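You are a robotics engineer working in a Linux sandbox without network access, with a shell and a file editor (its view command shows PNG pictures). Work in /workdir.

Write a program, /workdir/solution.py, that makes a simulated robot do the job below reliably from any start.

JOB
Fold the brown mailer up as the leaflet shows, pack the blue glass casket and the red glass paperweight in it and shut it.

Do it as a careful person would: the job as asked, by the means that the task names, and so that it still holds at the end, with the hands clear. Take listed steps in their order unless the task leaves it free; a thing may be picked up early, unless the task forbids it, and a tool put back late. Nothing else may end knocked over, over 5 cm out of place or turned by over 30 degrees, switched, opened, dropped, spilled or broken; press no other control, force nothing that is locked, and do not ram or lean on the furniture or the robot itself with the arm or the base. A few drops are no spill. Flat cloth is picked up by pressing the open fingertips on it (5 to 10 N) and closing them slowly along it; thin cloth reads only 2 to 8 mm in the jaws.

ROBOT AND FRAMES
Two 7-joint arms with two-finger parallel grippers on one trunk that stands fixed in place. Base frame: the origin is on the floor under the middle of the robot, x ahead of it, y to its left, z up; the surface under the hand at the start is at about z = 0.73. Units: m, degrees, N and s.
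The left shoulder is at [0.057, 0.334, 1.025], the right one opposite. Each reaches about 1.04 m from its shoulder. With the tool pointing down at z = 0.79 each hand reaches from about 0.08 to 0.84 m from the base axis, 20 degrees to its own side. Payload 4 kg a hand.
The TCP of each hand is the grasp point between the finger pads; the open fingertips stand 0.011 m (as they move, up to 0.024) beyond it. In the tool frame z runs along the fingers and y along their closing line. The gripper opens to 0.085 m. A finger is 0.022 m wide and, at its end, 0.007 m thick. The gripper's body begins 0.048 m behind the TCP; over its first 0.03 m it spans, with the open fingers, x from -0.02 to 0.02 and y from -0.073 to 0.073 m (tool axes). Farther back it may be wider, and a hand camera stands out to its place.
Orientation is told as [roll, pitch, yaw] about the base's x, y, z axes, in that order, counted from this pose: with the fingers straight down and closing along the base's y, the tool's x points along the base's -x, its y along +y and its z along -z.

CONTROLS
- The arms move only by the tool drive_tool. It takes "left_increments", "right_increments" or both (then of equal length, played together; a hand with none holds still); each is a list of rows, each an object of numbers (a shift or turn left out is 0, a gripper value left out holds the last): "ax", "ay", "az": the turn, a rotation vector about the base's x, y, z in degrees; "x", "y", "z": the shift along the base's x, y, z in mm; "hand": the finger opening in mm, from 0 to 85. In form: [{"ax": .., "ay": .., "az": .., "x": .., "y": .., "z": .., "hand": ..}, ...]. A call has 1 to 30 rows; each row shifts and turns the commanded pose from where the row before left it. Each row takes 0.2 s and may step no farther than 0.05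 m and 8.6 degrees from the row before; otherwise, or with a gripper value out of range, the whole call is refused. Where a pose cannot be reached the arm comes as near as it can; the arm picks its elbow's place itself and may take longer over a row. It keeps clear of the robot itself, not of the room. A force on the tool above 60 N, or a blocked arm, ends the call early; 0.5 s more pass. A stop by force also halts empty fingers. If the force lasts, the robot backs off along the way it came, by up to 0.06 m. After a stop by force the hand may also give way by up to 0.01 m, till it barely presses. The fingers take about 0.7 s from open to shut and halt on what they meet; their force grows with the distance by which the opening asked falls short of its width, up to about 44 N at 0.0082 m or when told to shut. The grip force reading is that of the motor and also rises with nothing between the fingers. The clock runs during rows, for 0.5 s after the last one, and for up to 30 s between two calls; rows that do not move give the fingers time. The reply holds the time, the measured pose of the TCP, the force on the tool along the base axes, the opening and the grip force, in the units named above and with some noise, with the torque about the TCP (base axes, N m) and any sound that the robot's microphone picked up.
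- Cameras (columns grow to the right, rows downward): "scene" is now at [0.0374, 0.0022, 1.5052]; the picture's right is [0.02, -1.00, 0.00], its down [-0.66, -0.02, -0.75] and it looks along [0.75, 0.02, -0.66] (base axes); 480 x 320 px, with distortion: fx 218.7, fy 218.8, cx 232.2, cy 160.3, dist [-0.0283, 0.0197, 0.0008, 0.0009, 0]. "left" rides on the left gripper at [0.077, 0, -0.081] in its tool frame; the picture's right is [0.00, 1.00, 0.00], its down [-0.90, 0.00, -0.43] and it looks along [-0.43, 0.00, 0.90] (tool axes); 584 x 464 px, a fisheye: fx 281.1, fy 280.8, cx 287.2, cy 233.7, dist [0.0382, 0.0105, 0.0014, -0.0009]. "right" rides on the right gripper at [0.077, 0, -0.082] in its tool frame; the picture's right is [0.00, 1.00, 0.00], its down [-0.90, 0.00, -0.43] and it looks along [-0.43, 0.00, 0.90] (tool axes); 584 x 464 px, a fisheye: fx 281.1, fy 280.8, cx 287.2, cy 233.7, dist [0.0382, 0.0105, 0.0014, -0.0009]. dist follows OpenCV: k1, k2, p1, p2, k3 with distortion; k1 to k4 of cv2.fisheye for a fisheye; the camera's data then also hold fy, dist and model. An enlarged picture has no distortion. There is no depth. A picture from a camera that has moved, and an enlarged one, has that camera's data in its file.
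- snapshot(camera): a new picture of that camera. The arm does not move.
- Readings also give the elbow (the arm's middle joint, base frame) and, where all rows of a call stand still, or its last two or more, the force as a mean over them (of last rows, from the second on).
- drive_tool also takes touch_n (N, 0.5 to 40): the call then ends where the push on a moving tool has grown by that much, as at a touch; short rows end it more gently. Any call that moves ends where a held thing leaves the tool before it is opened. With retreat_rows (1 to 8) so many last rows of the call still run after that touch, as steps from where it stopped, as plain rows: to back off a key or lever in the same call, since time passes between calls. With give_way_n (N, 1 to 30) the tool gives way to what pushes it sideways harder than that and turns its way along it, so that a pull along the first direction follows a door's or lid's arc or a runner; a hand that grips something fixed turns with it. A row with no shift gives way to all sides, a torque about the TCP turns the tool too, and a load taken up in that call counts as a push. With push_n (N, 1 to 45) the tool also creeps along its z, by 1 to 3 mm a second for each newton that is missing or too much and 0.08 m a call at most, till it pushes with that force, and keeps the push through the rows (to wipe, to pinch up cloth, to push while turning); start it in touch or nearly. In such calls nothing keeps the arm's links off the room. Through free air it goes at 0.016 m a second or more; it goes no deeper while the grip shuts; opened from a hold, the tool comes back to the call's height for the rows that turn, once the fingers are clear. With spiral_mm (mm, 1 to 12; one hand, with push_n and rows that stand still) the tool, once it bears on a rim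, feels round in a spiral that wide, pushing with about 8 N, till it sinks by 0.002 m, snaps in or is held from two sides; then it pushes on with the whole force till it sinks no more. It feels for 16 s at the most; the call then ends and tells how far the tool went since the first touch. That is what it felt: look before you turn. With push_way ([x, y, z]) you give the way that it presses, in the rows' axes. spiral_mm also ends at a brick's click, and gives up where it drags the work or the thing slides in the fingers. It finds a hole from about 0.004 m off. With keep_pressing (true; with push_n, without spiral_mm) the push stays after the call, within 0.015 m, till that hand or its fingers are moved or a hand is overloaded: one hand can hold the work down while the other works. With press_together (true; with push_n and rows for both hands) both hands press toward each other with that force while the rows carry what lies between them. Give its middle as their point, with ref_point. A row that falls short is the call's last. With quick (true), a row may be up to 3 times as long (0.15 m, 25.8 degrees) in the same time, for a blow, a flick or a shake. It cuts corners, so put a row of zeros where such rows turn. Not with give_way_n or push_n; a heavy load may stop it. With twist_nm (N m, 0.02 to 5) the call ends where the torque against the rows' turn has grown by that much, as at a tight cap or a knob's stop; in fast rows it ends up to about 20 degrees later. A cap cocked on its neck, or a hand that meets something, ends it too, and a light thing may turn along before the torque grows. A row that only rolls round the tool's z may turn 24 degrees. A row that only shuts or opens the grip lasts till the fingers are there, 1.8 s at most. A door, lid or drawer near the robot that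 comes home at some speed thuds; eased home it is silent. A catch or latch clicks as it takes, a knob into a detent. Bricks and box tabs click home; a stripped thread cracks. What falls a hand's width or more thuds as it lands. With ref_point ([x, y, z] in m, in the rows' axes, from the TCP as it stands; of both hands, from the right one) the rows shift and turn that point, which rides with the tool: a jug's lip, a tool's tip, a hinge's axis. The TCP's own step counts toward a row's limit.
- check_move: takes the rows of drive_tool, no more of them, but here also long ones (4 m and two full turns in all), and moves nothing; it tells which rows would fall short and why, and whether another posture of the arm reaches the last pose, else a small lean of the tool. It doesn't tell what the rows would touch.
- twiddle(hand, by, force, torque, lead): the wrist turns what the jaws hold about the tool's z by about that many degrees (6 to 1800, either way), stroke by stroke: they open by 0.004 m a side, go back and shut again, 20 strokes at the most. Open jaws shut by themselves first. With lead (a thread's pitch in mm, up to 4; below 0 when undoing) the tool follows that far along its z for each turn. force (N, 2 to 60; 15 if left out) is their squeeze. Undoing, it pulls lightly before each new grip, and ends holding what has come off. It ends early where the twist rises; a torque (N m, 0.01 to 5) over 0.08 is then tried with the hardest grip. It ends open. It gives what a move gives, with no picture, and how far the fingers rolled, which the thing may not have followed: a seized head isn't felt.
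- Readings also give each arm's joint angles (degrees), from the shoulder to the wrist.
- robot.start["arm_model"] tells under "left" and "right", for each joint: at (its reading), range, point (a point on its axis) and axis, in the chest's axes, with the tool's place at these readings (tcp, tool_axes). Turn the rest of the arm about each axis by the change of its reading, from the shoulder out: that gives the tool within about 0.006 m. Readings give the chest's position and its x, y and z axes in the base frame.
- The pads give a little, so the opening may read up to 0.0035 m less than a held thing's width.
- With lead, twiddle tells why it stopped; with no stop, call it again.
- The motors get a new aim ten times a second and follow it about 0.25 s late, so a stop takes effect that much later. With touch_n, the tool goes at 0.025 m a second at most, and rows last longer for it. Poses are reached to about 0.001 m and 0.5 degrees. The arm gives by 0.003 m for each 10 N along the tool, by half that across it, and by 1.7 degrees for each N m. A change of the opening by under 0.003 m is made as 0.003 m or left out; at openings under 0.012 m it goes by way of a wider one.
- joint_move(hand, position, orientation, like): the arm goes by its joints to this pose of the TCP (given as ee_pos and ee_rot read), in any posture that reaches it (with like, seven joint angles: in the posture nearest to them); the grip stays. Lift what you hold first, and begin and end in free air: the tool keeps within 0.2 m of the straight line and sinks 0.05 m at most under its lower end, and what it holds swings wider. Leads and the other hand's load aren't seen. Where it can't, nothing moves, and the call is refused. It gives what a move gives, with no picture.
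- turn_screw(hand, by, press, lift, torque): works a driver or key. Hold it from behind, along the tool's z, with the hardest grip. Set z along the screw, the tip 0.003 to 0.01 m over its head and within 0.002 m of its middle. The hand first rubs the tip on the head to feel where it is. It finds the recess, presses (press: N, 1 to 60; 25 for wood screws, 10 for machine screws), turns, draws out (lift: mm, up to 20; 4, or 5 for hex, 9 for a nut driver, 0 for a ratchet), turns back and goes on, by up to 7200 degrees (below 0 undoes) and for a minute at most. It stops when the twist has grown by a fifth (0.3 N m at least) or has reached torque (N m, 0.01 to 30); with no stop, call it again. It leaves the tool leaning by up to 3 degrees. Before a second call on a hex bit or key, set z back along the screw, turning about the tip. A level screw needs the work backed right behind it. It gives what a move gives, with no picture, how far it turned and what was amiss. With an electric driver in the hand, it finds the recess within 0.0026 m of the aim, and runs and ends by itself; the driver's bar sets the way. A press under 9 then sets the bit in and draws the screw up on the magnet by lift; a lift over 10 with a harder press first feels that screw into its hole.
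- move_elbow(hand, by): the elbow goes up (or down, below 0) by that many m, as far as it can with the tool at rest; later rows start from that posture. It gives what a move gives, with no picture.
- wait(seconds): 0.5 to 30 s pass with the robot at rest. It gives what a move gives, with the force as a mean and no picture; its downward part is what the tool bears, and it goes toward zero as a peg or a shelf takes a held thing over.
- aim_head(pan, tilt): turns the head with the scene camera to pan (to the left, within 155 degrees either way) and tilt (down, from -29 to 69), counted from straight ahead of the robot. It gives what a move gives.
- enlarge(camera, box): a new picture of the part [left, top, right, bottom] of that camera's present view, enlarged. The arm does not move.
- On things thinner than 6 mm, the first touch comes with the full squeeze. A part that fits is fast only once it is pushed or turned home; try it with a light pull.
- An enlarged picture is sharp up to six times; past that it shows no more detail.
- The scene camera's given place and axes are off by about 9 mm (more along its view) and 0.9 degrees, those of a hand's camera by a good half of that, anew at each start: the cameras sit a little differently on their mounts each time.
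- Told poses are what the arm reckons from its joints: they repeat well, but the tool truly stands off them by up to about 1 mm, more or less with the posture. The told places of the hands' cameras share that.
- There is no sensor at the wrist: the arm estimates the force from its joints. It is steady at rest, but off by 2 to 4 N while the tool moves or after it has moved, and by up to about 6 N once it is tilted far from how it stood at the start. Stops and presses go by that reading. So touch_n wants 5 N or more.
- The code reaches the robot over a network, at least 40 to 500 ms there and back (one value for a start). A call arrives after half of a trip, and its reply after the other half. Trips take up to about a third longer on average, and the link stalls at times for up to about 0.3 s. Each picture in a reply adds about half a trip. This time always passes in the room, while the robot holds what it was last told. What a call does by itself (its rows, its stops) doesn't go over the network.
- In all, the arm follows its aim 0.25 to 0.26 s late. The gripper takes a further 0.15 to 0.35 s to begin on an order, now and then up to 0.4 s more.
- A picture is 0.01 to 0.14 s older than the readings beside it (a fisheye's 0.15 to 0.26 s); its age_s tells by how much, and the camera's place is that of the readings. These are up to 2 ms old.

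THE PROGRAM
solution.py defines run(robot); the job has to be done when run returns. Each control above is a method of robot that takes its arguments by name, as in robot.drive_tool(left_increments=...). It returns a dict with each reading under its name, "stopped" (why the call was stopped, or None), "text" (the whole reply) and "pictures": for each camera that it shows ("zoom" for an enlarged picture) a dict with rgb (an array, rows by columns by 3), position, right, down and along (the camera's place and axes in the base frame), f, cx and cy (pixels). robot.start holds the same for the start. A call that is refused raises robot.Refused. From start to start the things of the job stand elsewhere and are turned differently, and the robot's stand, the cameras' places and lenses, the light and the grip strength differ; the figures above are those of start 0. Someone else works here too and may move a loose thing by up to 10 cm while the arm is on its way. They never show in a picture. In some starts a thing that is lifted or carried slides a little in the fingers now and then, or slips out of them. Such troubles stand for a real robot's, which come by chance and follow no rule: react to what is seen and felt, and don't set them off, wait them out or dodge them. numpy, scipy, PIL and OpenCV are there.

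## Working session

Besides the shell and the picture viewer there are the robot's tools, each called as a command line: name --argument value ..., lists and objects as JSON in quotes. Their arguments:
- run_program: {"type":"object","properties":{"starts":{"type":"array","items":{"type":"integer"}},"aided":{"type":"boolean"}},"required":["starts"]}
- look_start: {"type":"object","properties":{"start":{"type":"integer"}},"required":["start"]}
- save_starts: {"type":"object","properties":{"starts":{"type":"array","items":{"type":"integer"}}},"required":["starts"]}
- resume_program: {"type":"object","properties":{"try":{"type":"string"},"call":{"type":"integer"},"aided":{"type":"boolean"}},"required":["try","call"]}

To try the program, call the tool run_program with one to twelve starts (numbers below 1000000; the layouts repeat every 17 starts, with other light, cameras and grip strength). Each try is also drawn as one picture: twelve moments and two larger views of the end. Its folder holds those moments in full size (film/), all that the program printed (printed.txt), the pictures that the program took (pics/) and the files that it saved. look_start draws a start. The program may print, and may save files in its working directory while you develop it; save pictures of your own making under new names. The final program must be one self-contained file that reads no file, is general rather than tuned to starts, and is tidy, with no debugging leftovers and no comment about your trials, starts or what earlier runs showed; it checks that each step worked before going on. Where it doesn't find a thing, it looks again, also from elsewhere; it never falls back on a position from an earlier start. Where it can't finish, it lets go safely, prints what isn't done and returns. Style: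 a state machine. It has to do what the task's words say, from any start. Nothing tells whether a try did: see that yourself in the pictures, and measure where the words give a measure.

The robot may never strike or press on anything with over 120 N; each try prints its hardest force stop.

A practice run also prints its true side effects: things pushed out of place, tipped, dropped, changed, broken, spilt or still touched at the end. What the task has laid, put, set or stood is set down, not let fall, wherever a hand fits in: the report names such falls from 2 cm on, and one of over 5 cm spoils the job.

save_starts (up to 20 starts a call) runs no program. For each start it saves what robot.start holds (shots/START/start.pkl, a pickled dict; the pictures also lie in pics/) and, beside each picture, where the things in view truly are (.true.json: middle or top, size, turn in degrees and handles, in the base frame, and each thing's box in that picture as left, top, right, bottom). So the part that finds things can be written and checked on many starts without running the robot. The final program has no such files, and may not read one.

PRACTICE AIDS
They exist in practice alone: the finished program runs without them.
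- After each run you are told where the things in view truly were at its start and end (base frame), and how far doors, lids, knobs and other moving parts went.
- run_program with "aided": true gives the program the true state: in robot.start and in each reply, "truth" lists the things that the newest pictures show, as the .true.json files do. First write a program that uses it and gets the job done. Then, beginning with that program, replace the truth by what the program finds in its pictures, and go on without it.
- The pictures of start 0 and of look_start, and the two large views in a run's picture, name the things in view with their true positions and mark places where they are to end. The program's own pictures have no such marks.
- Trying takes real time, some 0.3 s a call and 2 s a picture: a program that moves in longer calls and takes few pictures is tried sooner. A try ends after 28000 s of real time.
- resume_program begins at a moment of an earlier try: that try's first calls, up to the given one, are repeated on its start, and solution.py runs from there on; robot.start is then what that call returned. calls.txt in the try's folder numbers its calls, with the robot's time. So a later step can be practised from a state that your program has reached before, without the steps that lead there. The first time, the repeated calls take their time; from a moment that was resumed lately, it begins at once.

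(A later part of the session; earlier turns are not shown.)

```bash
cd /workdir; cat src/f_job.py
```

```text
# ---------------------------------------------------------------- the job

class Job:
    """The steps of the job, each with the check that follows it."""

    def __init__(self, robot):
        self.rig = Rig(robot)
        self.eyes = Eyes(self.rig)
        self.layout = None
        self.holder = None
        self.carried = None
        self.ridge_gave = False
        self.repeats = 0

    # -- moves that several steps share

    def hold(self, side, at, axes, brace, opening=0, height=130, via=(0, 0), force=26, level=0):
        """Pin a panel to the table with one hand, leaning a little against the push that is to come."""
        rig = self.rig
        spot = Pose(np.r_[at, level + corner_drop(axes)], axes, opening)
        if self.holder is None:
            self.approach(side, spot.moved(*via, height))
            rig.move(side, [spot.moved(*via, height), spot.moved(*np.multiply(via, .3), 70), spot.moved(0, 0, 30),
                            spot.moved(0, 0, 6)], 45)
            self.holder = side
        require(any(rig.bear_down(side, force - less, brace) for less in (0, 5, 9)), "the holding arm is blocked")
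        require(rig.pose(side).tip[2] < spot.tip[2] + 9, "the holding hand did not come down on the panel")

    def unhold(self, shift=0):
        rig, side, self.holder = self.rig, self.holder, None
        rig.stop_pressing(side)
        rig.move(side, [rig.pose(side).backed(100).moved(0, shift, 0)], 45)
        self.step_aside(side)

    def step_aside(self, side):
        axes = mirrored(side, leaning(0, 10, [1, 0, 0]))
        self.rig.fly(side, Pose(np.array([side * 240, -50, 160.0]), axes, self.rig.asked[side]))

    def approach(self, side, pose, *loose):
        """Go to a pose near the mailer and look once more from there, also at the named folds."""
        rig = self.rig
        for _ in range(3):
            rig.fly(side, pose)
            before = rig.frame.place
            self.eyes.settle(self.eyes.views(side), loose)
            rig.sync(side)
            if distance(rig.frame.place, before) < 22:
                return
            require(self.holder is None, "the mailer is not under the holding hand")
        raise Setback("the mailer keeps moving")

    def view_from_left_hand(self):
        """A picture straight down into the mailer; the hand then leaves the head's view free."""
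        rig = self.rig
        above = Pose(np.array([-20, -70, 215.0]), leaning(-90, 10, [0, 1, 0]), rig.asked[LEFT])
        rig.rise(LEFT, 215)
        rig.fly(LEFT, above)
        view = self.eyes.hand_view(LEFT)
        rig.fly(LEFT, above.moved(-280, 0, 0))
        return view

    def inspect(self, spans, *views):
        return self.eyes.measure([*views, self.view_from_left_hand(), self.eyes.close_up()], spans)

    def pry(self, side, flap, bite=9):
        """Get under a flap's edge in two rounds and lift it to 45 degrees."""
        rig, length, bite = self.rig, flap.length, bite + 2 * self.repeats
        self.approach(side, flap.nose(length + 10, 130, 10))
        rig.move(side, [flap.nose(length + 10, 20, 10), flap.nose(length + 10, -2, 10)], 40)
        rig.move(side, [flap.nose(length - 3, -2, 10)]
                 + [flap.at(angle, bite, 0, 10) for angle in (0, 2, 5, 9, 14, 20, 27, 35)], 8)
        rig.move(side, [flap.nose(length + 8, length * .55, 10), flap.nose(length + 8, 0)], 15)
        rig.move(side, [flap.nose(length - 2, 0)]
                 + [flap.at(angle, bite - 3, 10) for angle in (9, 14, 20, 27, 35, 45)], 8)

    def grab_wall(self, side):
        pose = wall_pinch(side, 36)
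        self.approach(side, pose.backed(110))
        self.rig.move(side, [pose.backed(40), pose] + [pose.opened(0)] * 5, 25)
        require(4 < self.rig.width(side) < 14, "the side wall is not between the fingers")

    def release_wall(self, side):
        pose = wall_pinch(side, 36)
        self.rig.move(side, [pose] * 4 + [pose.backed(60), pose.backed(90).moved(side * 50, 0, 0)], 35)
        self.step_aside(side)

    def withdraw(self):
        """Set down what is carried, let go of the card and take both hands away, the holding one last."""
        rig = self.rig

        def let_go(side):
            if side == self.holder:
                self.holder = None
                rig.stop_pressing(side)
            elif side == RIGHT and self.carried is not None:
                self.put_back()
            elif rig.width(side) > rig.asked[side] + 2:
                rig.move(side, [rig.pose(side).opened(min(85, rig.width(side) + 22))] * 4)

        def back_off(side):
            if rig.pose(side).tip[2] < 190:
                rig.move(side, [rig.pose(side).backed(80)], 25)

        def go_home(side):
            rig.rise(side)
            rig.home(side)

        for side in sorted(HAND, key=lambda side: side == self.holder):
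            for action in (let_go, back_off, go_home):
                try:
                    rig.sync(side)
                    action(side)
                except Setback as setback:
                    print(f"while withdrawing: {setback}")

    # -- finding the blank and laying it square

    def survey(self):
        for side in HAND:
            self.rig.home(side)
        self.layout = None
        self.eyes.find_mailer()
        self.eyes.calibrate()
        self.layout = Layout(self.eyes.wide, self.rig.frame)

    def check_survey(self):
        require(self.layout is not None, "the flat mailer has not been measured")

    def lay_square(self):
        """Push the blank toward a good place with a fingertip in each of two opposite notches of its outline."""
        rig, start = self.rig, self.rig.frame.place
        if self.layout.suits(start, 15):
            return
        way = [place for place in self.layout.way(start) if distance(place, start) < 180]

        def stroke(corner):
            """How many places of the way the hands can serve from these notches, and how nearly abreast."""
            slants = [abs(wrap(np.degrees(np.arctan2(*(about_z(yaw) @ [148 * corner[0], 69 * corner[1], 0])[:2]))))
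                      for _, _, yaw in way]
            count = int(np.argmax(np.r_[slants, 180] > 68))
            return count, -max(slants[:count], default=0)

        corner = np.array(max(((u, v) for u in (-1, 1) for v in (-1, 1)), key=stroke))
        count = stroke(corner)[0]
        middle = way[count // 2]

        def cage(side, place, height, gap=7):
            outward = np.degrees(np.arctan2(*(middle[:2] - SHOULDER[side][:2])[::-1]))
            tip, axes = corner_cage(place, -side * corner, side, 90 * round((outward - middle[2]) / 90), gap)
            return Pose(rig.frame.from_world(tip + UP * height), rig.frame.axes.T @ axes)

        rig.fly_both({side: cage(side, start, 130) for side in HAND})
        self.eyes.track(LEFT, RIGHT)
        if distance(rig.frame.place, start) < 25:
            shift = rig.frame.place - start
            way = [place + shift * (1 - i / len(way)) for i, place in enumerate(way[:count])]
            rig.sync(*HAND)
            rig.move_both({side: [cage(side, way[0], z) for z in (40, 12)] for side in HAND}, 40)
            rig.sync(*HAND)
            rig.move_both({side: [cage(side, way[0], 0)] * 3 for side in HAND}, 6)
            rig.move_both({side: [cage(side, place, 0, 2.5) for place in way + way[-1:]] for side in HAND}, 10)
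            rig.move_both({side: [cage(side, way[-1], z) for z in (2, 10, 30, 200)] for side in HAND}, 45)
            rig.frame = Frame(*way[-1])
        for side in HAND:
            rig.home(side)

    def check_square(self):
        self.eyes.track()
        require(self.layout.suits(self.rig.frame.place, max(15, 5 * self.repeats - 10)),
                "the blank does not yet lie square")

    def measure_blank(self):
        """Correct the cameras once more if the blank now lies far from where that was done."""
        if distance(self.rig.frame.place, self.eyes.calibrated_at) > 50:
            self.eyes.calibrate()

    def check_measured(self):
        self.eyes.track()
        require(self.layout.suits(self.rig.frame.place, 50), "the blank has been moved", "lay the blank square")
        require(self.eyes.calibrated_at.any(), "the cameras are not corrected")

    # -- front and back walls

    def lift_wing(self):
        """Stand the lid's left wing up a little, as a handle for raising the back wall."""
        rig, flap = self.rig, Flap((-77, 190), (-1, 0), 58, 1)
        self.hold(RIGHT, (25, 188), leaning(-40, 28, [.6, .8, 0]), (4, 0), force=21)
        self.pry(LEFT, flap)
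        rig.move(LEFT, [flap.at(55, 5, 10), flap.at(62, 4, 11)], 8)
        rig.wait(4)
        rig.move(LEFT, [flap.at(50, 2, 10), flap.at(35, -4, 5), flap.nose(70, 70), flap.nose(150, 130)], 20)
        self.eyes.angles["wingL"] = 34
        self.unhold()

    def check_wing_up(self):
        wing = self.inspect({"wingL": (0, 60)})["wingL"]
        require(self.layout.suits(self.rig.frame.place, 50), "the blank has been moved", "lay the blank square")
        require(wing > 23, "the lid's wing stayed down")

    def raise_back(self):
        rig, angles = self.rig, self.eyes.angles
        back, wing = angles.get("back", 0), angles["wingL"]

        def swing(angle):
            return wing_pinch(angle, np.interp(angle, [25, 95], [wing, wing - 10]), 33, 0)

        self.hold(RIGHT, (5, -15), leaning(-45, 27, [-.5, -1, 0]), (0, -2), height=90)
        self.approach(LEFT, wing_pinch(back, 35, 110, 34).moved(0, 0, 30))
        rig.move(LEFT, [wing_pinch(back, wing, out, opening) for out, opening in ((75, 34), (50, 34), (35, 22))], 15)
        rig.move(LEFT, [swing(back)] * 5)
        require(rig.width(LEFT) > 1, "the lid's wing is not between the fingers")
        rig.move(LEFT, [swing(angle) for angle in np.linspace(back, 96, 20)], 15)
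        rig.wait(3)
        rig.move(LEFT, [swing(angle) for angle in (85, 75, 65, 54)] + [swing(54).opened(34)] * 4
                 + [swing(52).opened(34).backed(57)])
        self.eyes.angles.update(back=45, wingL=wing - 4)
        self.step_aside(LEFT)
        self.unhold()

    def check_back_up(self):
        angles = self.inspect({"back": (0, 80), "wingL": (0, 60)})
        require(angles["back"] > 38, "the back wall stayed down", None if angles["wingL"] > 20 else "lift a wing")

    def raise_front(self):
        rig, flap = self.rig, Flap((32, -56.5), (0, -1), 68, 1)
        self.hold(LEFT, (30, 18), mirrored(LEFT, leaning(10, 25, [*cos_sin(10), 0])), (0, 5), via=(-10, -25))
        self.pry(RIGHT, flap, 13)
        rig.move(RIGHT, [flap.at(55, 5, 10), flap.at(65, 5, 11), flap.at(77, 5, 13), flap.at(90, 0, 16)], 8)
        rig.wait(2)
        rig.move(RIGHT, [flap.at(75, 0, 16), flap.at(55, 0, 14), flap.nose(55, 100),
                         flap.nose(55, 130).moved(170, 0, 0)], 25)
        rig.home(RIGHT)
        self.eyes.angles["front"] = 46
        self.unhold(-35)

    def check_front_up(self):
        require(self.inspect({"front": (0, 80)}, self.eyes.hand_view(LEFT))["front"] > 38, "the front wall stayed down")

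    def hold_right_flap(self, brace):
        self.hold(RIGHT, (165, 0), leaning(0, 25, [1, 0, 0]), brace, opening=66, height=110)

    def set_back(self):
        """Bend the back wall far over, so that it springs back to upright."""
        rig, start = self.rig, behind_back_wall(36)
        self.hold_right_flap((0, -2))
        self.approach(LEFT, start.swung(20).moved(-120, -10, 50))
        rig.move(LEFT, [start.swung(14).moved(-110, 0, 25), start.swung(4).moved(-60, 0, 0), start,
                        behind_back_wall(50)], 25)
        rig.move(LEFT, [behind_back_wall(angle) for angle in np.linspace(55, 160 + 4 * self.repeats, 22)], 15)
        rig.wait(6)
        rig.move(LEFT, [behind_back_wall(angle) for angle in (135, 120, 105, 90, 75)])
        rig.move(LEFT, [behind_back_wall(75).swung(10).moved(-110, 5, 30)], 40)
        self.eyes.angles.update({"back": 87, "back earL": -13, "back earR": -13})

    def check_back_set(self):
        angles = self.eyes.measure(self.eyes.views(LEFT), {"back": (40, 110), "wingL": (0, 50)})
        require(angles["back"] > 81, "the back wall does not stand")

    def flatten_wing(self):
        """Bend the wing that served as a handle flat again."""
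        rig = self.rig

        def pinch(wing, out=35, opening=0):
            return wing_pinch(self.eyes.angles["back"], wing, out, opening).dipped(22)

        self.hold_right_flap((0, -2))
        self.approach(LEFT, pinch(32, 100, 44), "back", "wingL")
        wing = self.eyes.angles["wingL"]
        rig.move(LEFT, [pinch(wing, out, 44) for out in (60, 35)] + [pinch(wing)] * 5, 15)
        rig.move(LEFT, [pinch(angle) for angle in np.linspace(wing, -10 - 4 * self.repeats, 5)], 8)
        rig.wait(4)
        rig.move(LEFT, [pinch(0)] + [pinch(0, 35, 34)] * 4 + [pinch(0, 90, 34)])
        self.eyes.angles["wingL"] = 2
        self.step_aside(LEFT)

    def check_wing_flat(self):
        require(self.inspect({"wingL": (-20, 50)})["wingL"] < 14, "the lid's wing is still bent")

    def set_front(self):
        rig, flap = self.rig, Flap((30, -56.5), (0, -1), 68, -1)

        def over(angle):
            return flap.at(angle, 0, 16, np.interp(angle, [90, 140], [0, -16]))

        self.hold_right_flap((0, 2))
        self.approach(LEFT, flap.nose(70, 130).moved(-100, 0, 0))
        rig.move(LEFT, [flap.nose(70, 110), flap.nose(66, 30)], 40)
        rig.move(LEFT, [over(angle) for angle in (66, 78, 90, 96, 108, 120, 135, 147, 158 + 4 * self.repeats)], 10)
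        rig.wait(6)
        rig.move(LEFT, [over(angle) for angle in (135, 120, 105, 90, 75)] + [flap.nose(35, 90)], 12)
        self.eyes.angles.update({"front": 87, "front earL": -13, "front earR": -13})
        self.unhold()

    def check_front_set(self):
        require(self.inspect({"front": (40, 110)})["front"] > 81, "the front wall does not stand")

    # -- ears and side walls

    def hold_inside(self, side, brace):
        self.hold(side, (0, -4), mirrored(side, leaning(-2, 25, [*cos_sin(-15), 0])), brace, via=(side * 10, -8))

    def fold_ears(self, side):
        rig = self.rig
        self.hold_inside(-side, (-side * 2, 0))
        for end in (BACK, FRONT):
            start = behind_ear(side, end, -22).moved(0, end * 16, 0)
            outside = start.swung(-side * 16 if end == BACK else 0)
            self.approach(side, outside.moved(side * 55, 0, 70))
            rig.move(side, [outside.moved(side * 45, 0, 15), start, behind_ear(side, end, -15)], 30)
            rig.move(side, [behind_ear(side, end, angle) for angle in range(0, 151, 15)], 10)
            rig.wait(4)
            clear = behind_ear(side, end, 90).moved(side * 18, 0, 0)
            rig.move(side, [behind_ear(side, end, angle) for angle in (135, 120, 105, 90)]
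                     + [clear, clear.moved(side * 75, 0, 20)], 25)
            self.eyes.angles.update({ear(side, end): 85, WALL[end]: 80})
        self.step_aside(side)
        self.unhold()
< truncated lines 319-431 >
...move(side, [eased] + [eased.opened(14)] * 4)
        return grip

    def seat_tabs(self, side):
        """Press on the rolled wall's top until its tabs click into the base."""
        rig = self.rig
        ridge = Pose(np.array([side * 83, 4, 72.0]), about_u(22) @ about_v(-side * 5) @ tool_axes(DOWN, [0, 1, 0]))
        rig.move(side, [ridge.moved(0, 0, 30)] * 4)
        for force in (24, 32):
            rig.move(side, [ridge.moved(0, 0, 12)], 15)
            rig.sync(side)
            rig.move(side, [ridge.moved(0, 0, -.6 * force)] * 2, 3, touch_n=force)
            rig.move(side, [ridge.moved(0, 0, 30)], 10)
            rig.sync(side)
            if rig.clicks >= 2:
                break

    def check_side_home(self, side):
        outer = "outer" + SUFFIX[side]
        if self.inspect({outer: (42, 90)})[outer] < 82:
            self.eyes.angles.update(side_folds(side, self.eyes.angles[outer], 58, 60))
            raise Setback("the side wall sprang open")
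        require(self.rig.clicks >= 2, "the inner wall's tabs did not click home")
        self.eyes.angles.update({**side_folds(side, 90, 92, 88), **{ear(side, end): 90 for end in WALL}})

    # -- packing

    def slide_box(self, place):
        self.grab_wall(RIGHT)
        self.rig.frame = Frame(*place)
        self.rig.move(RIGHT, [wall_pinch(RIGHT, 0)], 12, turn=3)
        self.release_wall(RIGHT)

    def draw_near(self):
        """Slide the box to where both arms reach it well."""
        self.eyes.angles.update(ERECTED)
        self.slide_box(self.layout.packing_place())

    def check_near(self):
        self.inspect({})
        require(distance(self.rig.frame.place, self.layout.packing_place()) < 25, "the box did not slide along")

    def pick_up(self, thing):
        """Take the thing across its width. Gives how far the hand leans about the fingers' closing line.

        A thing that has slipped from the fingers may lie in the box, or so near it that the box has to make room.
        """
        rig = self.rig
        top, yaw = self.eyes.locate_thing(thing)
        tip = top - UP * (thing.height - 10)
        u = rig.frame.from_world(tip)[0]
        inside = u < 85
        if 85 <= u < 170:
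            rig.rise(RIGHT, 180)
            self.slide_box(rig.frame.place + rig.frame.axes @ [max(u - 180, -75), 0, 0])
        tipped = rig.frame.axes @ tipped_at(u if inside else 0) @ rig.frame.axes.T

        def grip(yaw):
            needed = reaching(RIGHT, tip + UP * 60) @ about_z(yaw)[:, 1]
            lean = float(np.clip(np.degrees(np.arcsin(needed)), 8, 25))
            axes = tipped @ about_z(yaw) @ about_u(lean) @ tool_axes(DOWN, [0, -1, 0])
            tcp = tip - axes[:, 2] * tip_length(thing.width)
            joints = rig.arms[RIGHT].solve(HOME_JOINTS[RIGHT], tcp + UP * 60, axes)
            short = np.linalg.norm(rig.arms[RIGHT].forward(joints)[0] - tcp - UP * 60)
            strain = abs(wrap(yaw - rig.frame.place[2])) if inside else abs(wrap(joints[6])) + 20 * short
            return strain, lean, rig.pose_of(tcp, axes, thing.width)

        _, lean, pose = min(grip(yaw), grip(yaw + 180), key=lambda choice: choice[0])
        ready = pose.opened(thing.width + 12 if inside or self.repeats % 3 == 2 else 85)
        rig.fly(RIGHT, ready.moved(0, 0, 80 if inside else 60))
        score, seen, _ = fit_thing(self.eyes.hand_view(RIGHT), thing, top)
        require(score > .08 and np.linalg.norm(seen - top) < 9, f"the {thing.name} has moved")
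        rig.sync(RIGHT)
        rig.move(RIGHT, [ready.moved(0, 0, 35)], 25)
        blocked = rig.move(RIGHT, [ready.moved(0, 0, 4 if inside else 2)], 10, touch_n=10)
        require(not blocked, f"the fingers do not pass beside the {thing.name}")
        rig.move(RIGHT, [pose.opened(thing.width + 6)] * 3 + [pose.opened(thing.width - 12)] * 4)
        require(abs(rig.width(RIGHT) - thing.width) < 6, f"the {thing.name} is not between the fingers")
        self.carried = thing, rig.tcp_of(pose.opened(thing.width - 12))
        return lean

    def still_holding(self):
        return abs(self.rig.width(RIGHT) - self.carried[0].width) < 6

    def picked_at(self):
        thing, (tcp, axes) = self.carried
        return self.rig.pose_of(tcp, axes, thing.width - 12)

    def set_down(self, pose):
        """Lower the carried thing until it stands, and open the fingers just clear of it."""
        rig, thing = self.rig, self.carried[0]
        rig.move(RIGHT, [pose.moved(0, 0, 20), pose.moved(0, 0, -3)], 8, carrying=True, touch_n=9)
        rig.sync(RIGHT)
        require(rig.pose(RIGHT).tip[2] < pose.tip[2] + 18, f"the {thing.name} does not go down")
        self.carried = None
        free = rig.pose(RIGHT).opened(thing.width + 6)
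        rig.move(RIGHT, [free] * 5)
        rig.move(RIGHT, [free.backed(30), free.backed(100)], 25)

    def put_back(self):
        rig = self.rig
        if self.still_holding():
            rig.rise(RIGHT, 130)
            rig.fly(RIGHT, self.picked_at().moved(0, 0, 100), carrying=True)
            self.set_down(self.picked_at())
        self.carried = None

    def pack(self, thing):
        """Carry the thing low to the box, look at the box once more and set the thing down inside."""
        rig, side = self.rig, np.sign(thing.berth)
        lean = self.pick_up(thing)
        held, tipped = self.picked_at(), tipped_at(thing.berth)
        half = side * thing.width / 2
        goal = Pose(np.array([thing.berth - half, 4, 3.5]) + tipped @ [half, 0, 10],
                    tipped @ about_u(lean) @ tool_axes(DOWN, [0, -1, 0]), held.opening)
        over = goal.moved(-side * 8, -4, 88)
        if held.tip[0] < 85:
            rig.move(RIGHT, [held.backed(95)], 15, carrying=True)
        else:
            rig.move(RIGHT, [held.moved(0, 0, 45)], 15, carrying=True)
            rig.fly(RIGHT, goal.swung(-25)._replace(tip=np.array([185, -40, 70.0])), carrying=True)
            self.eyes.track(RIGHT)
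            rig.sync(RIGHT)
            rig.move(RIGHT, [over._replace(tip=np.array([u, v, 108.0])) for u, v in ((160, -25), (90, -8))], 20,
                     carrying=True)
        rig.move(RIGHT, [over], 20, carrying=True)
        require(self.still_holding(), f"the {thing.name} slipped out")
        self.set_down(goal)
        rig.move(RIGHT, [rig.pose(RIGHT)._replace(tip=np.array([230, -70, 150.0]))], 35)

    def check_packed(self, thing):
        """The thing has to lie in its part of the box and leave room along the walls for the lid's flaps."""
        view = self.view_from_left_hand()
        self.eyes.settle([view, self.eyes.close_up()])
        frame = self.rig.frame
        score, top, yaw = fit_thing(view, thing, frame.to_world([thing.berth, 4, CARD_THICKNESS + thing.height]))
        u, v, _ = frame.from_world(top)
        half_u, half_v, _ = abs(about_z(yaw - frame.place[2])) @ [thing.width / 2, thing.length / 2, 0]
        require(score > .05 and half_u - 78 < u < thing.limit - half_u and v - half_v > -52,
                f"the {thing.name} is not in its place")

    # -- the lid

    def fold_tuck(self):
        rig = self.rig
        rig.rise(RIGHT, 150)
        rig.fly(RIGHT, Pose(np.array([280, 0, 260.0]), leaning(0, 30, [0, 1, 0])))
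        self.grab_wall(LEFT)
        start = self.eyes.angles.get("tuck", 0)
        self.approach(RIGHT, tuck_pinch(start, 40).backed(110))
        rig.move(RIGHT, [tuck_pinch(start, 40).backed(40), tuck_pinch(start, 40)] + [tuck_pinch(start, 0)] * 5, 25)
        rig.move(RIGHT, [tuck_pinch(angle, 0) for angle in np.linspace(start, 98, 20)])
        rig.wait(3)
        rig.move(RIGHT, [tuck_pinch(angle, 0) for angle in (88, 78, 68, 60)] + [tuck_pinch(60, 34)] * 4
                 + [tuck_pinch(60, 34).backed(70)])
        self.eyes.angles["tuck"] = 55
        self.release_wall(LEFT)

    def check_tuck(self):
        require(self.eyes.measure(self.eyes.views(RIGHT), {"tuck": (0, 90)})["tuck"] > 40, "the tuck is not folded")

    def fold_wing(self, side):
        rig, start = self.rig, behind_wing(side, -5).moved(0, 10, 0)
        self.grab_wall(-side)
        self.approach(side, start.swung(-side * 16).moved(side * 70, 0, 20))
        rig.move(side, [start], 30)
        rig.move(side, [behind_wing(side, angle) for angle in np.linspace(0, 156 + 4 * self.repeats, 17)], 10)
        rig.wait(4)
        clear = behind_wing(side, 90).moved(side * 18, 0, 0)
        rig.move(side, [behind_wing(side, angle) for angle in (135, 120, 105, 90)]
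                 + [clear, clear.moved(side * 75, 0, 20)], 25)
        self.eyes.angles["wing" + SUFFIX[side]] = 90
        self.release_wall(-side)
        self.step_aside(side)

    def check_wing_in(self, side):
        wing = "wing" + SUFFIX[side]
        require(self.inspect({wing: (0, 104)})[wing] > 80, "the lid's wing still stands out")

    def hold_rim(self, side):
        """Press on a side wall's top from outside, where the lid and its wing pass clear of the fingers."""
        self.hold(side, (side * 84, -25), mirrored(side, leaning(0, 80, [0, 1, 0])), None, height=90,
                  via=(side * 40, 0), force=18, level=70)

    def lid_ajar(self):
        """Whether the lid hangs half shut with its tuck outside the box."""
        return 12 < self.eyes.angles.get("lid", 0) < 66

    def stand_lid(self):
        """Bend a lid that hangs ajar back to upright."""
        if not self.lid_ajar():
            return
        rig, lid, tuck = self.rig, self.eyes.angles["lid"], self.eyes.angles["tuck"]
        self.hold_rim(LEFT)
        start = under_tuck(lid, tuck).moved(0, 0, -9)
        self.approach(RIGHT, start.moved(120, 0, 30))
        rig.move(RIGHT, [start.moved(60, 0, 0), start], 20)
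        swing = [under_tuck(angle, min(tuck, 50)) for angle in np.linspace(lid, -.7 * lid, 20)]
        rig.move(RIGHT, swing, 10)
        rig.wait(4)
        clear = under_tuck(15, 50)
        rig.move(RIGHT, swing[:10:-1] + [clear, clear.moved(120, 0, 0)], 15)
        self.eyes.angles["lid"] = 0
        self.step_aside(RIGHT)
        self.unhold()

    def check_lid_up(self):
        if self.repeats:
            self.inspect({"lid": (-18, 94), "tuck": (22, 102)})
        require(not self.lid_ajar(), "the lid hangs ajar")

    def lead_tuck_in(self, lid):
        """Hold the tuck bent in with one finger and lead the lid down with the other."""
        rig, start = self.rig, astride_lid(lid, self.eyes.angles["tuck"] - 4, 70).moved(0, 8, 0)
        self.approach(LEFT, start.moved(0, 0, 50))
        rig.move(LEFT, [start, astride_lid(lid, 72, 66), astride_lid(lid, 85, 62), astride_lid(lid, 100, 52),
                        astride_lid(lid, 108)], 8)
        rig.move(LEFT, [astride_lid(angle, 112, 44) for angle in range(5, 41, 5) if angle > lid], 5)
        tuck = 122 + 3 * self.repeats
        opening = astride_lid(57, tuck).opening
        rig.move(LEFT, [astride_lid(45, tuck, opening)] * 4, 5)
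        blocked = rig.move(LEFT, [astride_lid(angle, tuck, opening) for angle in (50, 55, 60, 64, 67)], 5, touch_n=12)
        require(not blocked, "the tuck does not pass inside the front wall")
        rig.move(LEFT, [astride_lid(70, 113), astride_lid(73, 111)] + [on_lid(73, 8, 48)] * 3, 5)

    def shut_lid(self):
        rig, lid = self.rig, self.eyes.angles.get("lid", 0)
        self.hold_rim(RIGHT)
        rig.rise(LEFT, 280)
        if lid <= 12:
            self.lead_tuck_in(lid)
        else:
            self.approach(LEFT, on_lid(lid).moved(0, 0, 70))
        rig.move(LEFT, [on_lid(73)] * 3 + [on_lid(angle) for angle in (76, 80, 85, 90, 93, 96)], 5)
        rig.wait(5 + 8 * self.repeats)
        rig.move(LEFT, [on_lid(90).moved(0, 0, 60)], 8)
        self.eyes.angles.update(lid=90, tuck=90)
        self.unhold()

    def check_shut(self):
        lid = self.inspect({"lid": (2, 94), "tuck": (22, 102)})["lid"]
        require(lid >= 85, "the lid did not stay shut", "stand the lid up")


# ---------------------------------------------------------------- the state machine

State = namedtuple("State", "step check subject tries", defaults=[(), 4])
STATES = {
    "find the mailer": State(Job.survey, Job.check_survey),
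    "lay the blank square": State(Job.lay_square, Job.check_square, tries=12),
    "measure the blank": State(Job.measure_blank, Job.check_measured),
    "lift a wing": State(Job.lift_wing, Job.check_wing_up),
    "raise the back wall": State(Job.raise_back, Job.check_back_up),
    "raise the front wall": State(Job.raise_front, Job.check_front_up),
    "set the back wall": State(Job.set_back, Job.check_back_set),
    "flatten the wing": State(Job.flatten_wing, Job.check_wing_flat),
    "set the front wall": State(Job.set_front, Job.check_front_set),
    "fold the left ears": State(Job.fold_ears, Job.check_ears, (LEFT,)),
    "fold the right ears": State(Job.fold_ears, Job.check_ears, (RIGHT,)),
    "square the walls": State(Job.square_walls, Job.check_walls),
    "lift the right side": State(Job.lift_side, Job.check_side_up, (RIGHT,)),
    "crease the right side": State(Job.crease_top, Job.check_crease, (RIGHT,)),
    "roll the right side in": State(Job.roll_in, Job.check_side_home, (RIGHT,)),
    "lift the left side": State(Job.lift_side, Job.check_side_up, (LEFT,)),
    "crease the left side": State(Job.crease_top, Job.check_crease, (LEFT,)),
    "roll the left side in": State(Job.roll_in, Job.check_side_home, (LEFT,)),
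    "draw the box near": State(Job.draw_near, Job.check_near),
    "pack the casket": State(Job.pack, Job.check_packed, (CASKET,), 7),
    "pack the paperweight": State(Job.pack, Job.check_packed, (PAPERWEIGHT,), 7),
    "fold the tuck": State(Job.fold_tuck, Job.check_tuck),
    "fold the right wing": State(Job.fold_wing, Job.check_wing_in, (RIGHT,)),
    "fold the left wing": State(Job.fold_wing, Job.check_wing_in, (LEFT,)),
    "stand the lid up": State(Job.stand_lid, Job.check_lid_up, tries=6),
    "shut the lid": State(Job.shut_lid, Job.check_shut),
}


def attempt(job, name, action):
    """Do a state's step or its check. Gives the setback, if there was one, once the hands are withdrawn."""
    try:
        action(job, *STATES[name].subject)
        return None
    except Setback as error:
        setback = error
    except (ValueError, IndexError) as error:
        setback = Setback(f"a measurement makes no sense ({error})")
    print(f"{name}: {setback}")
    job.withdraw()
    return setback


def run(robot):
    job, names, entered = Job(robot), list(STATES), Counter()
    following = dict(zip(names, names[1:]))
    name = names[0]
    while name and entered[name] < STATES[name].tries:
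        job.repeats = entered[name]
        entered[name] += 1
        attempt(job, name, STATES[name].step)
        setback = attempt(job, name, STATES[name].check)
        name = (setback.back_to or name) if setback else following.get(name)
    job.withdraw()
    print("Not done: " + ", ".join(names[names.index(name):]) if name else "The mailer is folded, packed and shut.")
```

```bash
cd /workdir; sed -n 315,440p src/f_job.py
```

```text
                     + [clear, clear.moved(side * 75, 0, 20)], 25)
            self.eyes.angles.update({ear(side, end): 85, WALL[end]: 80})
        self.step_aside(side)
        self.unhold()

    def check_ears(self, side):
        ears = [ear(side, end) for end in WALL]
        angles = self.inspect({**dict.fromkeys(ears, (-19, 85)), "front": (64, 96), "back": (64, 96)})
        require(min(angles[name] for name in ears) > 78 - 9 * self.repeats, "an ear still stands out")

    def square_walls(self):
        """Push the front and back walls upright again, as folding the ears drags them outward."""
        rig = self.rig
        self.hold_inside(LEFT, (0, 0))
        for end in (FRONT, BACK):
            start = behind_wall(end, 66)
            self.approach(RIGHT, start.moved(90, 0, 30))
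            rig.move(RIGHT, [start.moved(50, 0, 0), start], 30)
            rig.move(RIGHT, [behind_wall(end, angle) for angle in (80, 88, 94, 94 + 3 * self.repeats)], 5)
            rig.wait(2)
            rig.move(RIGHT, [behind_wall(end, 80), start, start.moved(50, 0, 0), start.moved(90, 0, 30)])
            self.eyes.angles[WALL[end]] = 87
            self.step_aside(RIGHT)
            rig.home(RIGHT)
        self.unhold()

    def check_walls(self):
        angles = self.inspect({"front": (64, 96), "back": (64, 96)})
        require(min(angles["front"], angles["back"]) > 82, "a wall leans outward")

    def side_bends(self, side):
        """Measure how far a side's outer wall is up and how far its inner wall is bent from that."""
        outer, top, inner = side_folds(side, 0, 0, 0)
        angles = self.eyes.measure(self.eyes.views(side), {outer: (0, 92), top: (-20, 120)})
        return angles[outer], angles[top] + angles.get(inner, 0)

    def lift_side(self, side):
        """Raise a side flap until its outer wall stands, starting the creases of the wall's top."""
        rig = self.rig
        self.hold_inside(-side, (-side * 4, 0))
        self.pry(side, Flap((side * 160, 0), (side, 0), 69, 1))
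        stages = [(5, 48, 12, 0), (15, 50, 14, 0), (27, 50, 16, 0), (40, 48, 18, 3), (52, 50, 18, 8),
                  (65, 52, 18, 12), (78, 55, 18, 16), (91, 58, 18, 20), (91, 68, 18, 20)]
        rig.move(side, [under_side(side, *stage) for stage in stages], 10)
        rig.wait(3)
        back = [under_side(side, *stage) for stage in stages[:4:-1] + [(45, 35, 18, 12)]]
        rig.move(side, back + [back[-1].moved(side * 40, 0, 30)])
        self.eyes.angles.update(side_folds(side, 49, 11, 23))

    def check_side_up(self, side):
        require(self.side_bends(side)[0] > 38, "the side wall stayed down")

    def crease_top(self, side):
        """Break the crease between the outer wall and its top, which the inner wall cannot lever over."""
        rig, self.ridge_gave = self.rig, False
        self.hold_inside(-side, (-side * 4, 0))
        self.approach(side, on_ridge(side, 52, 10, 60, -30))
        rig.move(side, [on_ridge(side, *stage) for stage in ((52, 10, 60, -6), (70, 10, 58, 0), (90, 12, 55, 0))], 8)
        stiffness = 1 if side == RIGHT else 1.3
        stages = (90, 30, 45, 7), (89.5, 50, 30, 11), (88.5, 75, 10, 14), (88, 95, -7, 18)
        rig.move(side, [on_ridge(side, outer, top, lean, (depth + 2 * self.repeats) / stiffness)
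                        for outer, top, lean, depth in stages for _ in range(3)], 4, turn=4)
        rig.wait(4)
        pose = on_ridge(side, 88, 90, -4, 0)
        self.ridge_gave = rig.force(side)[2] > 12 and abs(rig.pose(side).tip[2] - pose.tip[2]) < 6
        rig.move(side, [pose, pose.moved(side * 8, 0, 25), pose.moved(side * 35, 0, 75)], 15)
        self.eyes.angles.update(side_folds(side, 52, 53, 24))
        rig.clicks = 0

    def check_crease(self, side):
        require(self.side_bends(side)[1] > 58 or self.ridge_gave, "the side wall's top is not creased")

    def roll_in(self, side):
        """Take the side between the open fingers and close them, which rolls the inner wall down inside."""
        rig = self.rig
        self.hold_inside(-side, (-side * 4, 0))
        bent = 34 if self.repeats else 0  # a side that has sprung open stays bent farther
        path = [astride_side(side, outer, top, inner + share * bent, 45, 30, 64).moved(side * gap, 0, 0)
                for outer, top, inner, share, gap in ((50, 38, 15, 1, 8), (60, 48, 22, .9, 4), (70, 52, 25, .65, 4),
                                                      (80, 56, 28, .4, 4), (90, 60, 30, .2, 0))]
        self.approach(side, path[0].moved(side * 25, 0, 20))
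        rig.move(side, path, 10)
        stages = [(70, 35, 43, 25), (78, 42, 42, 20), (85, 50, 42, 15), (90, 58, 42, 10), (90, 68, 42, 6),
                  (85, 80, 38, 3), (80, 92, 33, 1)]
        for group in (stages[:3], stages[3:5], stages[5:]):
            rig.move(side, [astride_side(side, 90, *stage) for stage in group for _ in range(3)], 6)
        pinch = astride_side(side, 90, 90, 90, 28, 0).moved(side * .5, 0, 0).opened(7)
        for _ in range(3):
            grip = self.drop_tabs(side, pinch)
            if rig.clicks >= 2:
                break
            pinch = pinch.opened(np.clip(pinch.opening + (grip - 18) / 3.5, 1, 8))
            rig.move(side, [pinch.opened(14)], 10)
        free = pinch.moved(0, 0, -12).opened(26)
        rig.move(side, [free] * 4 + [free.backed(70)])
        self.eyes.angles.update(side_folds(side, 90, 92, 88), front=88, back=88)
        self.seat_tabs(side)
        rig.move(side, [rig.pose(side).moved(side * 90, 10, 90)], 40)
        rig.home(side)
        self.unhold()

    def drop_tabs(self, side, pinch):
        """Pinch the rolled wall so that its tabs stand over the slots, push them in and ease off. Gives the grip.

        Too light a grip slides down the card; too hard a one keeps the inner wall from sliding along the outer.
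        """
        rig = self.rig
        for lift in (0, 4, 8, 11):
            rig.move(side, [pinch.moved(0, 0, lift)] * 5, 6)
            if rig.width(side) < 9.9:
                break
        for depth in (14, 20, 28):
            rig.move(side, [pinch.moved(0, 0, -depth)] * 3, 4)
            if rig.clicks >= 2 or rig.force(side)[2] > 32:
                break
        grip, eased = float(rig.read(side, "gripper_force")), pinch.moved(0, 0, -4 - depth / 2)
        rig.move(side, [eased] + [eased.opened(14)] * 4)
        return grip

    def seat_tabs(self, side):
        """Press on the rolled wall's top until its tabs click into the base."""
        rig = self.rig
        ridge = Pose(np.array([side * 83, 4, 72.0]), about_u(22) @ about_v(-side * 5) @ tool_axes(DOWN, [0, 1, 0]))
        rig.move(side, [ridge.moved(0, 0, 30)] * 4)
        for force in (24, 32):
            rig.move(side, [ridge.moved(0, 0, 12)], 15)
```

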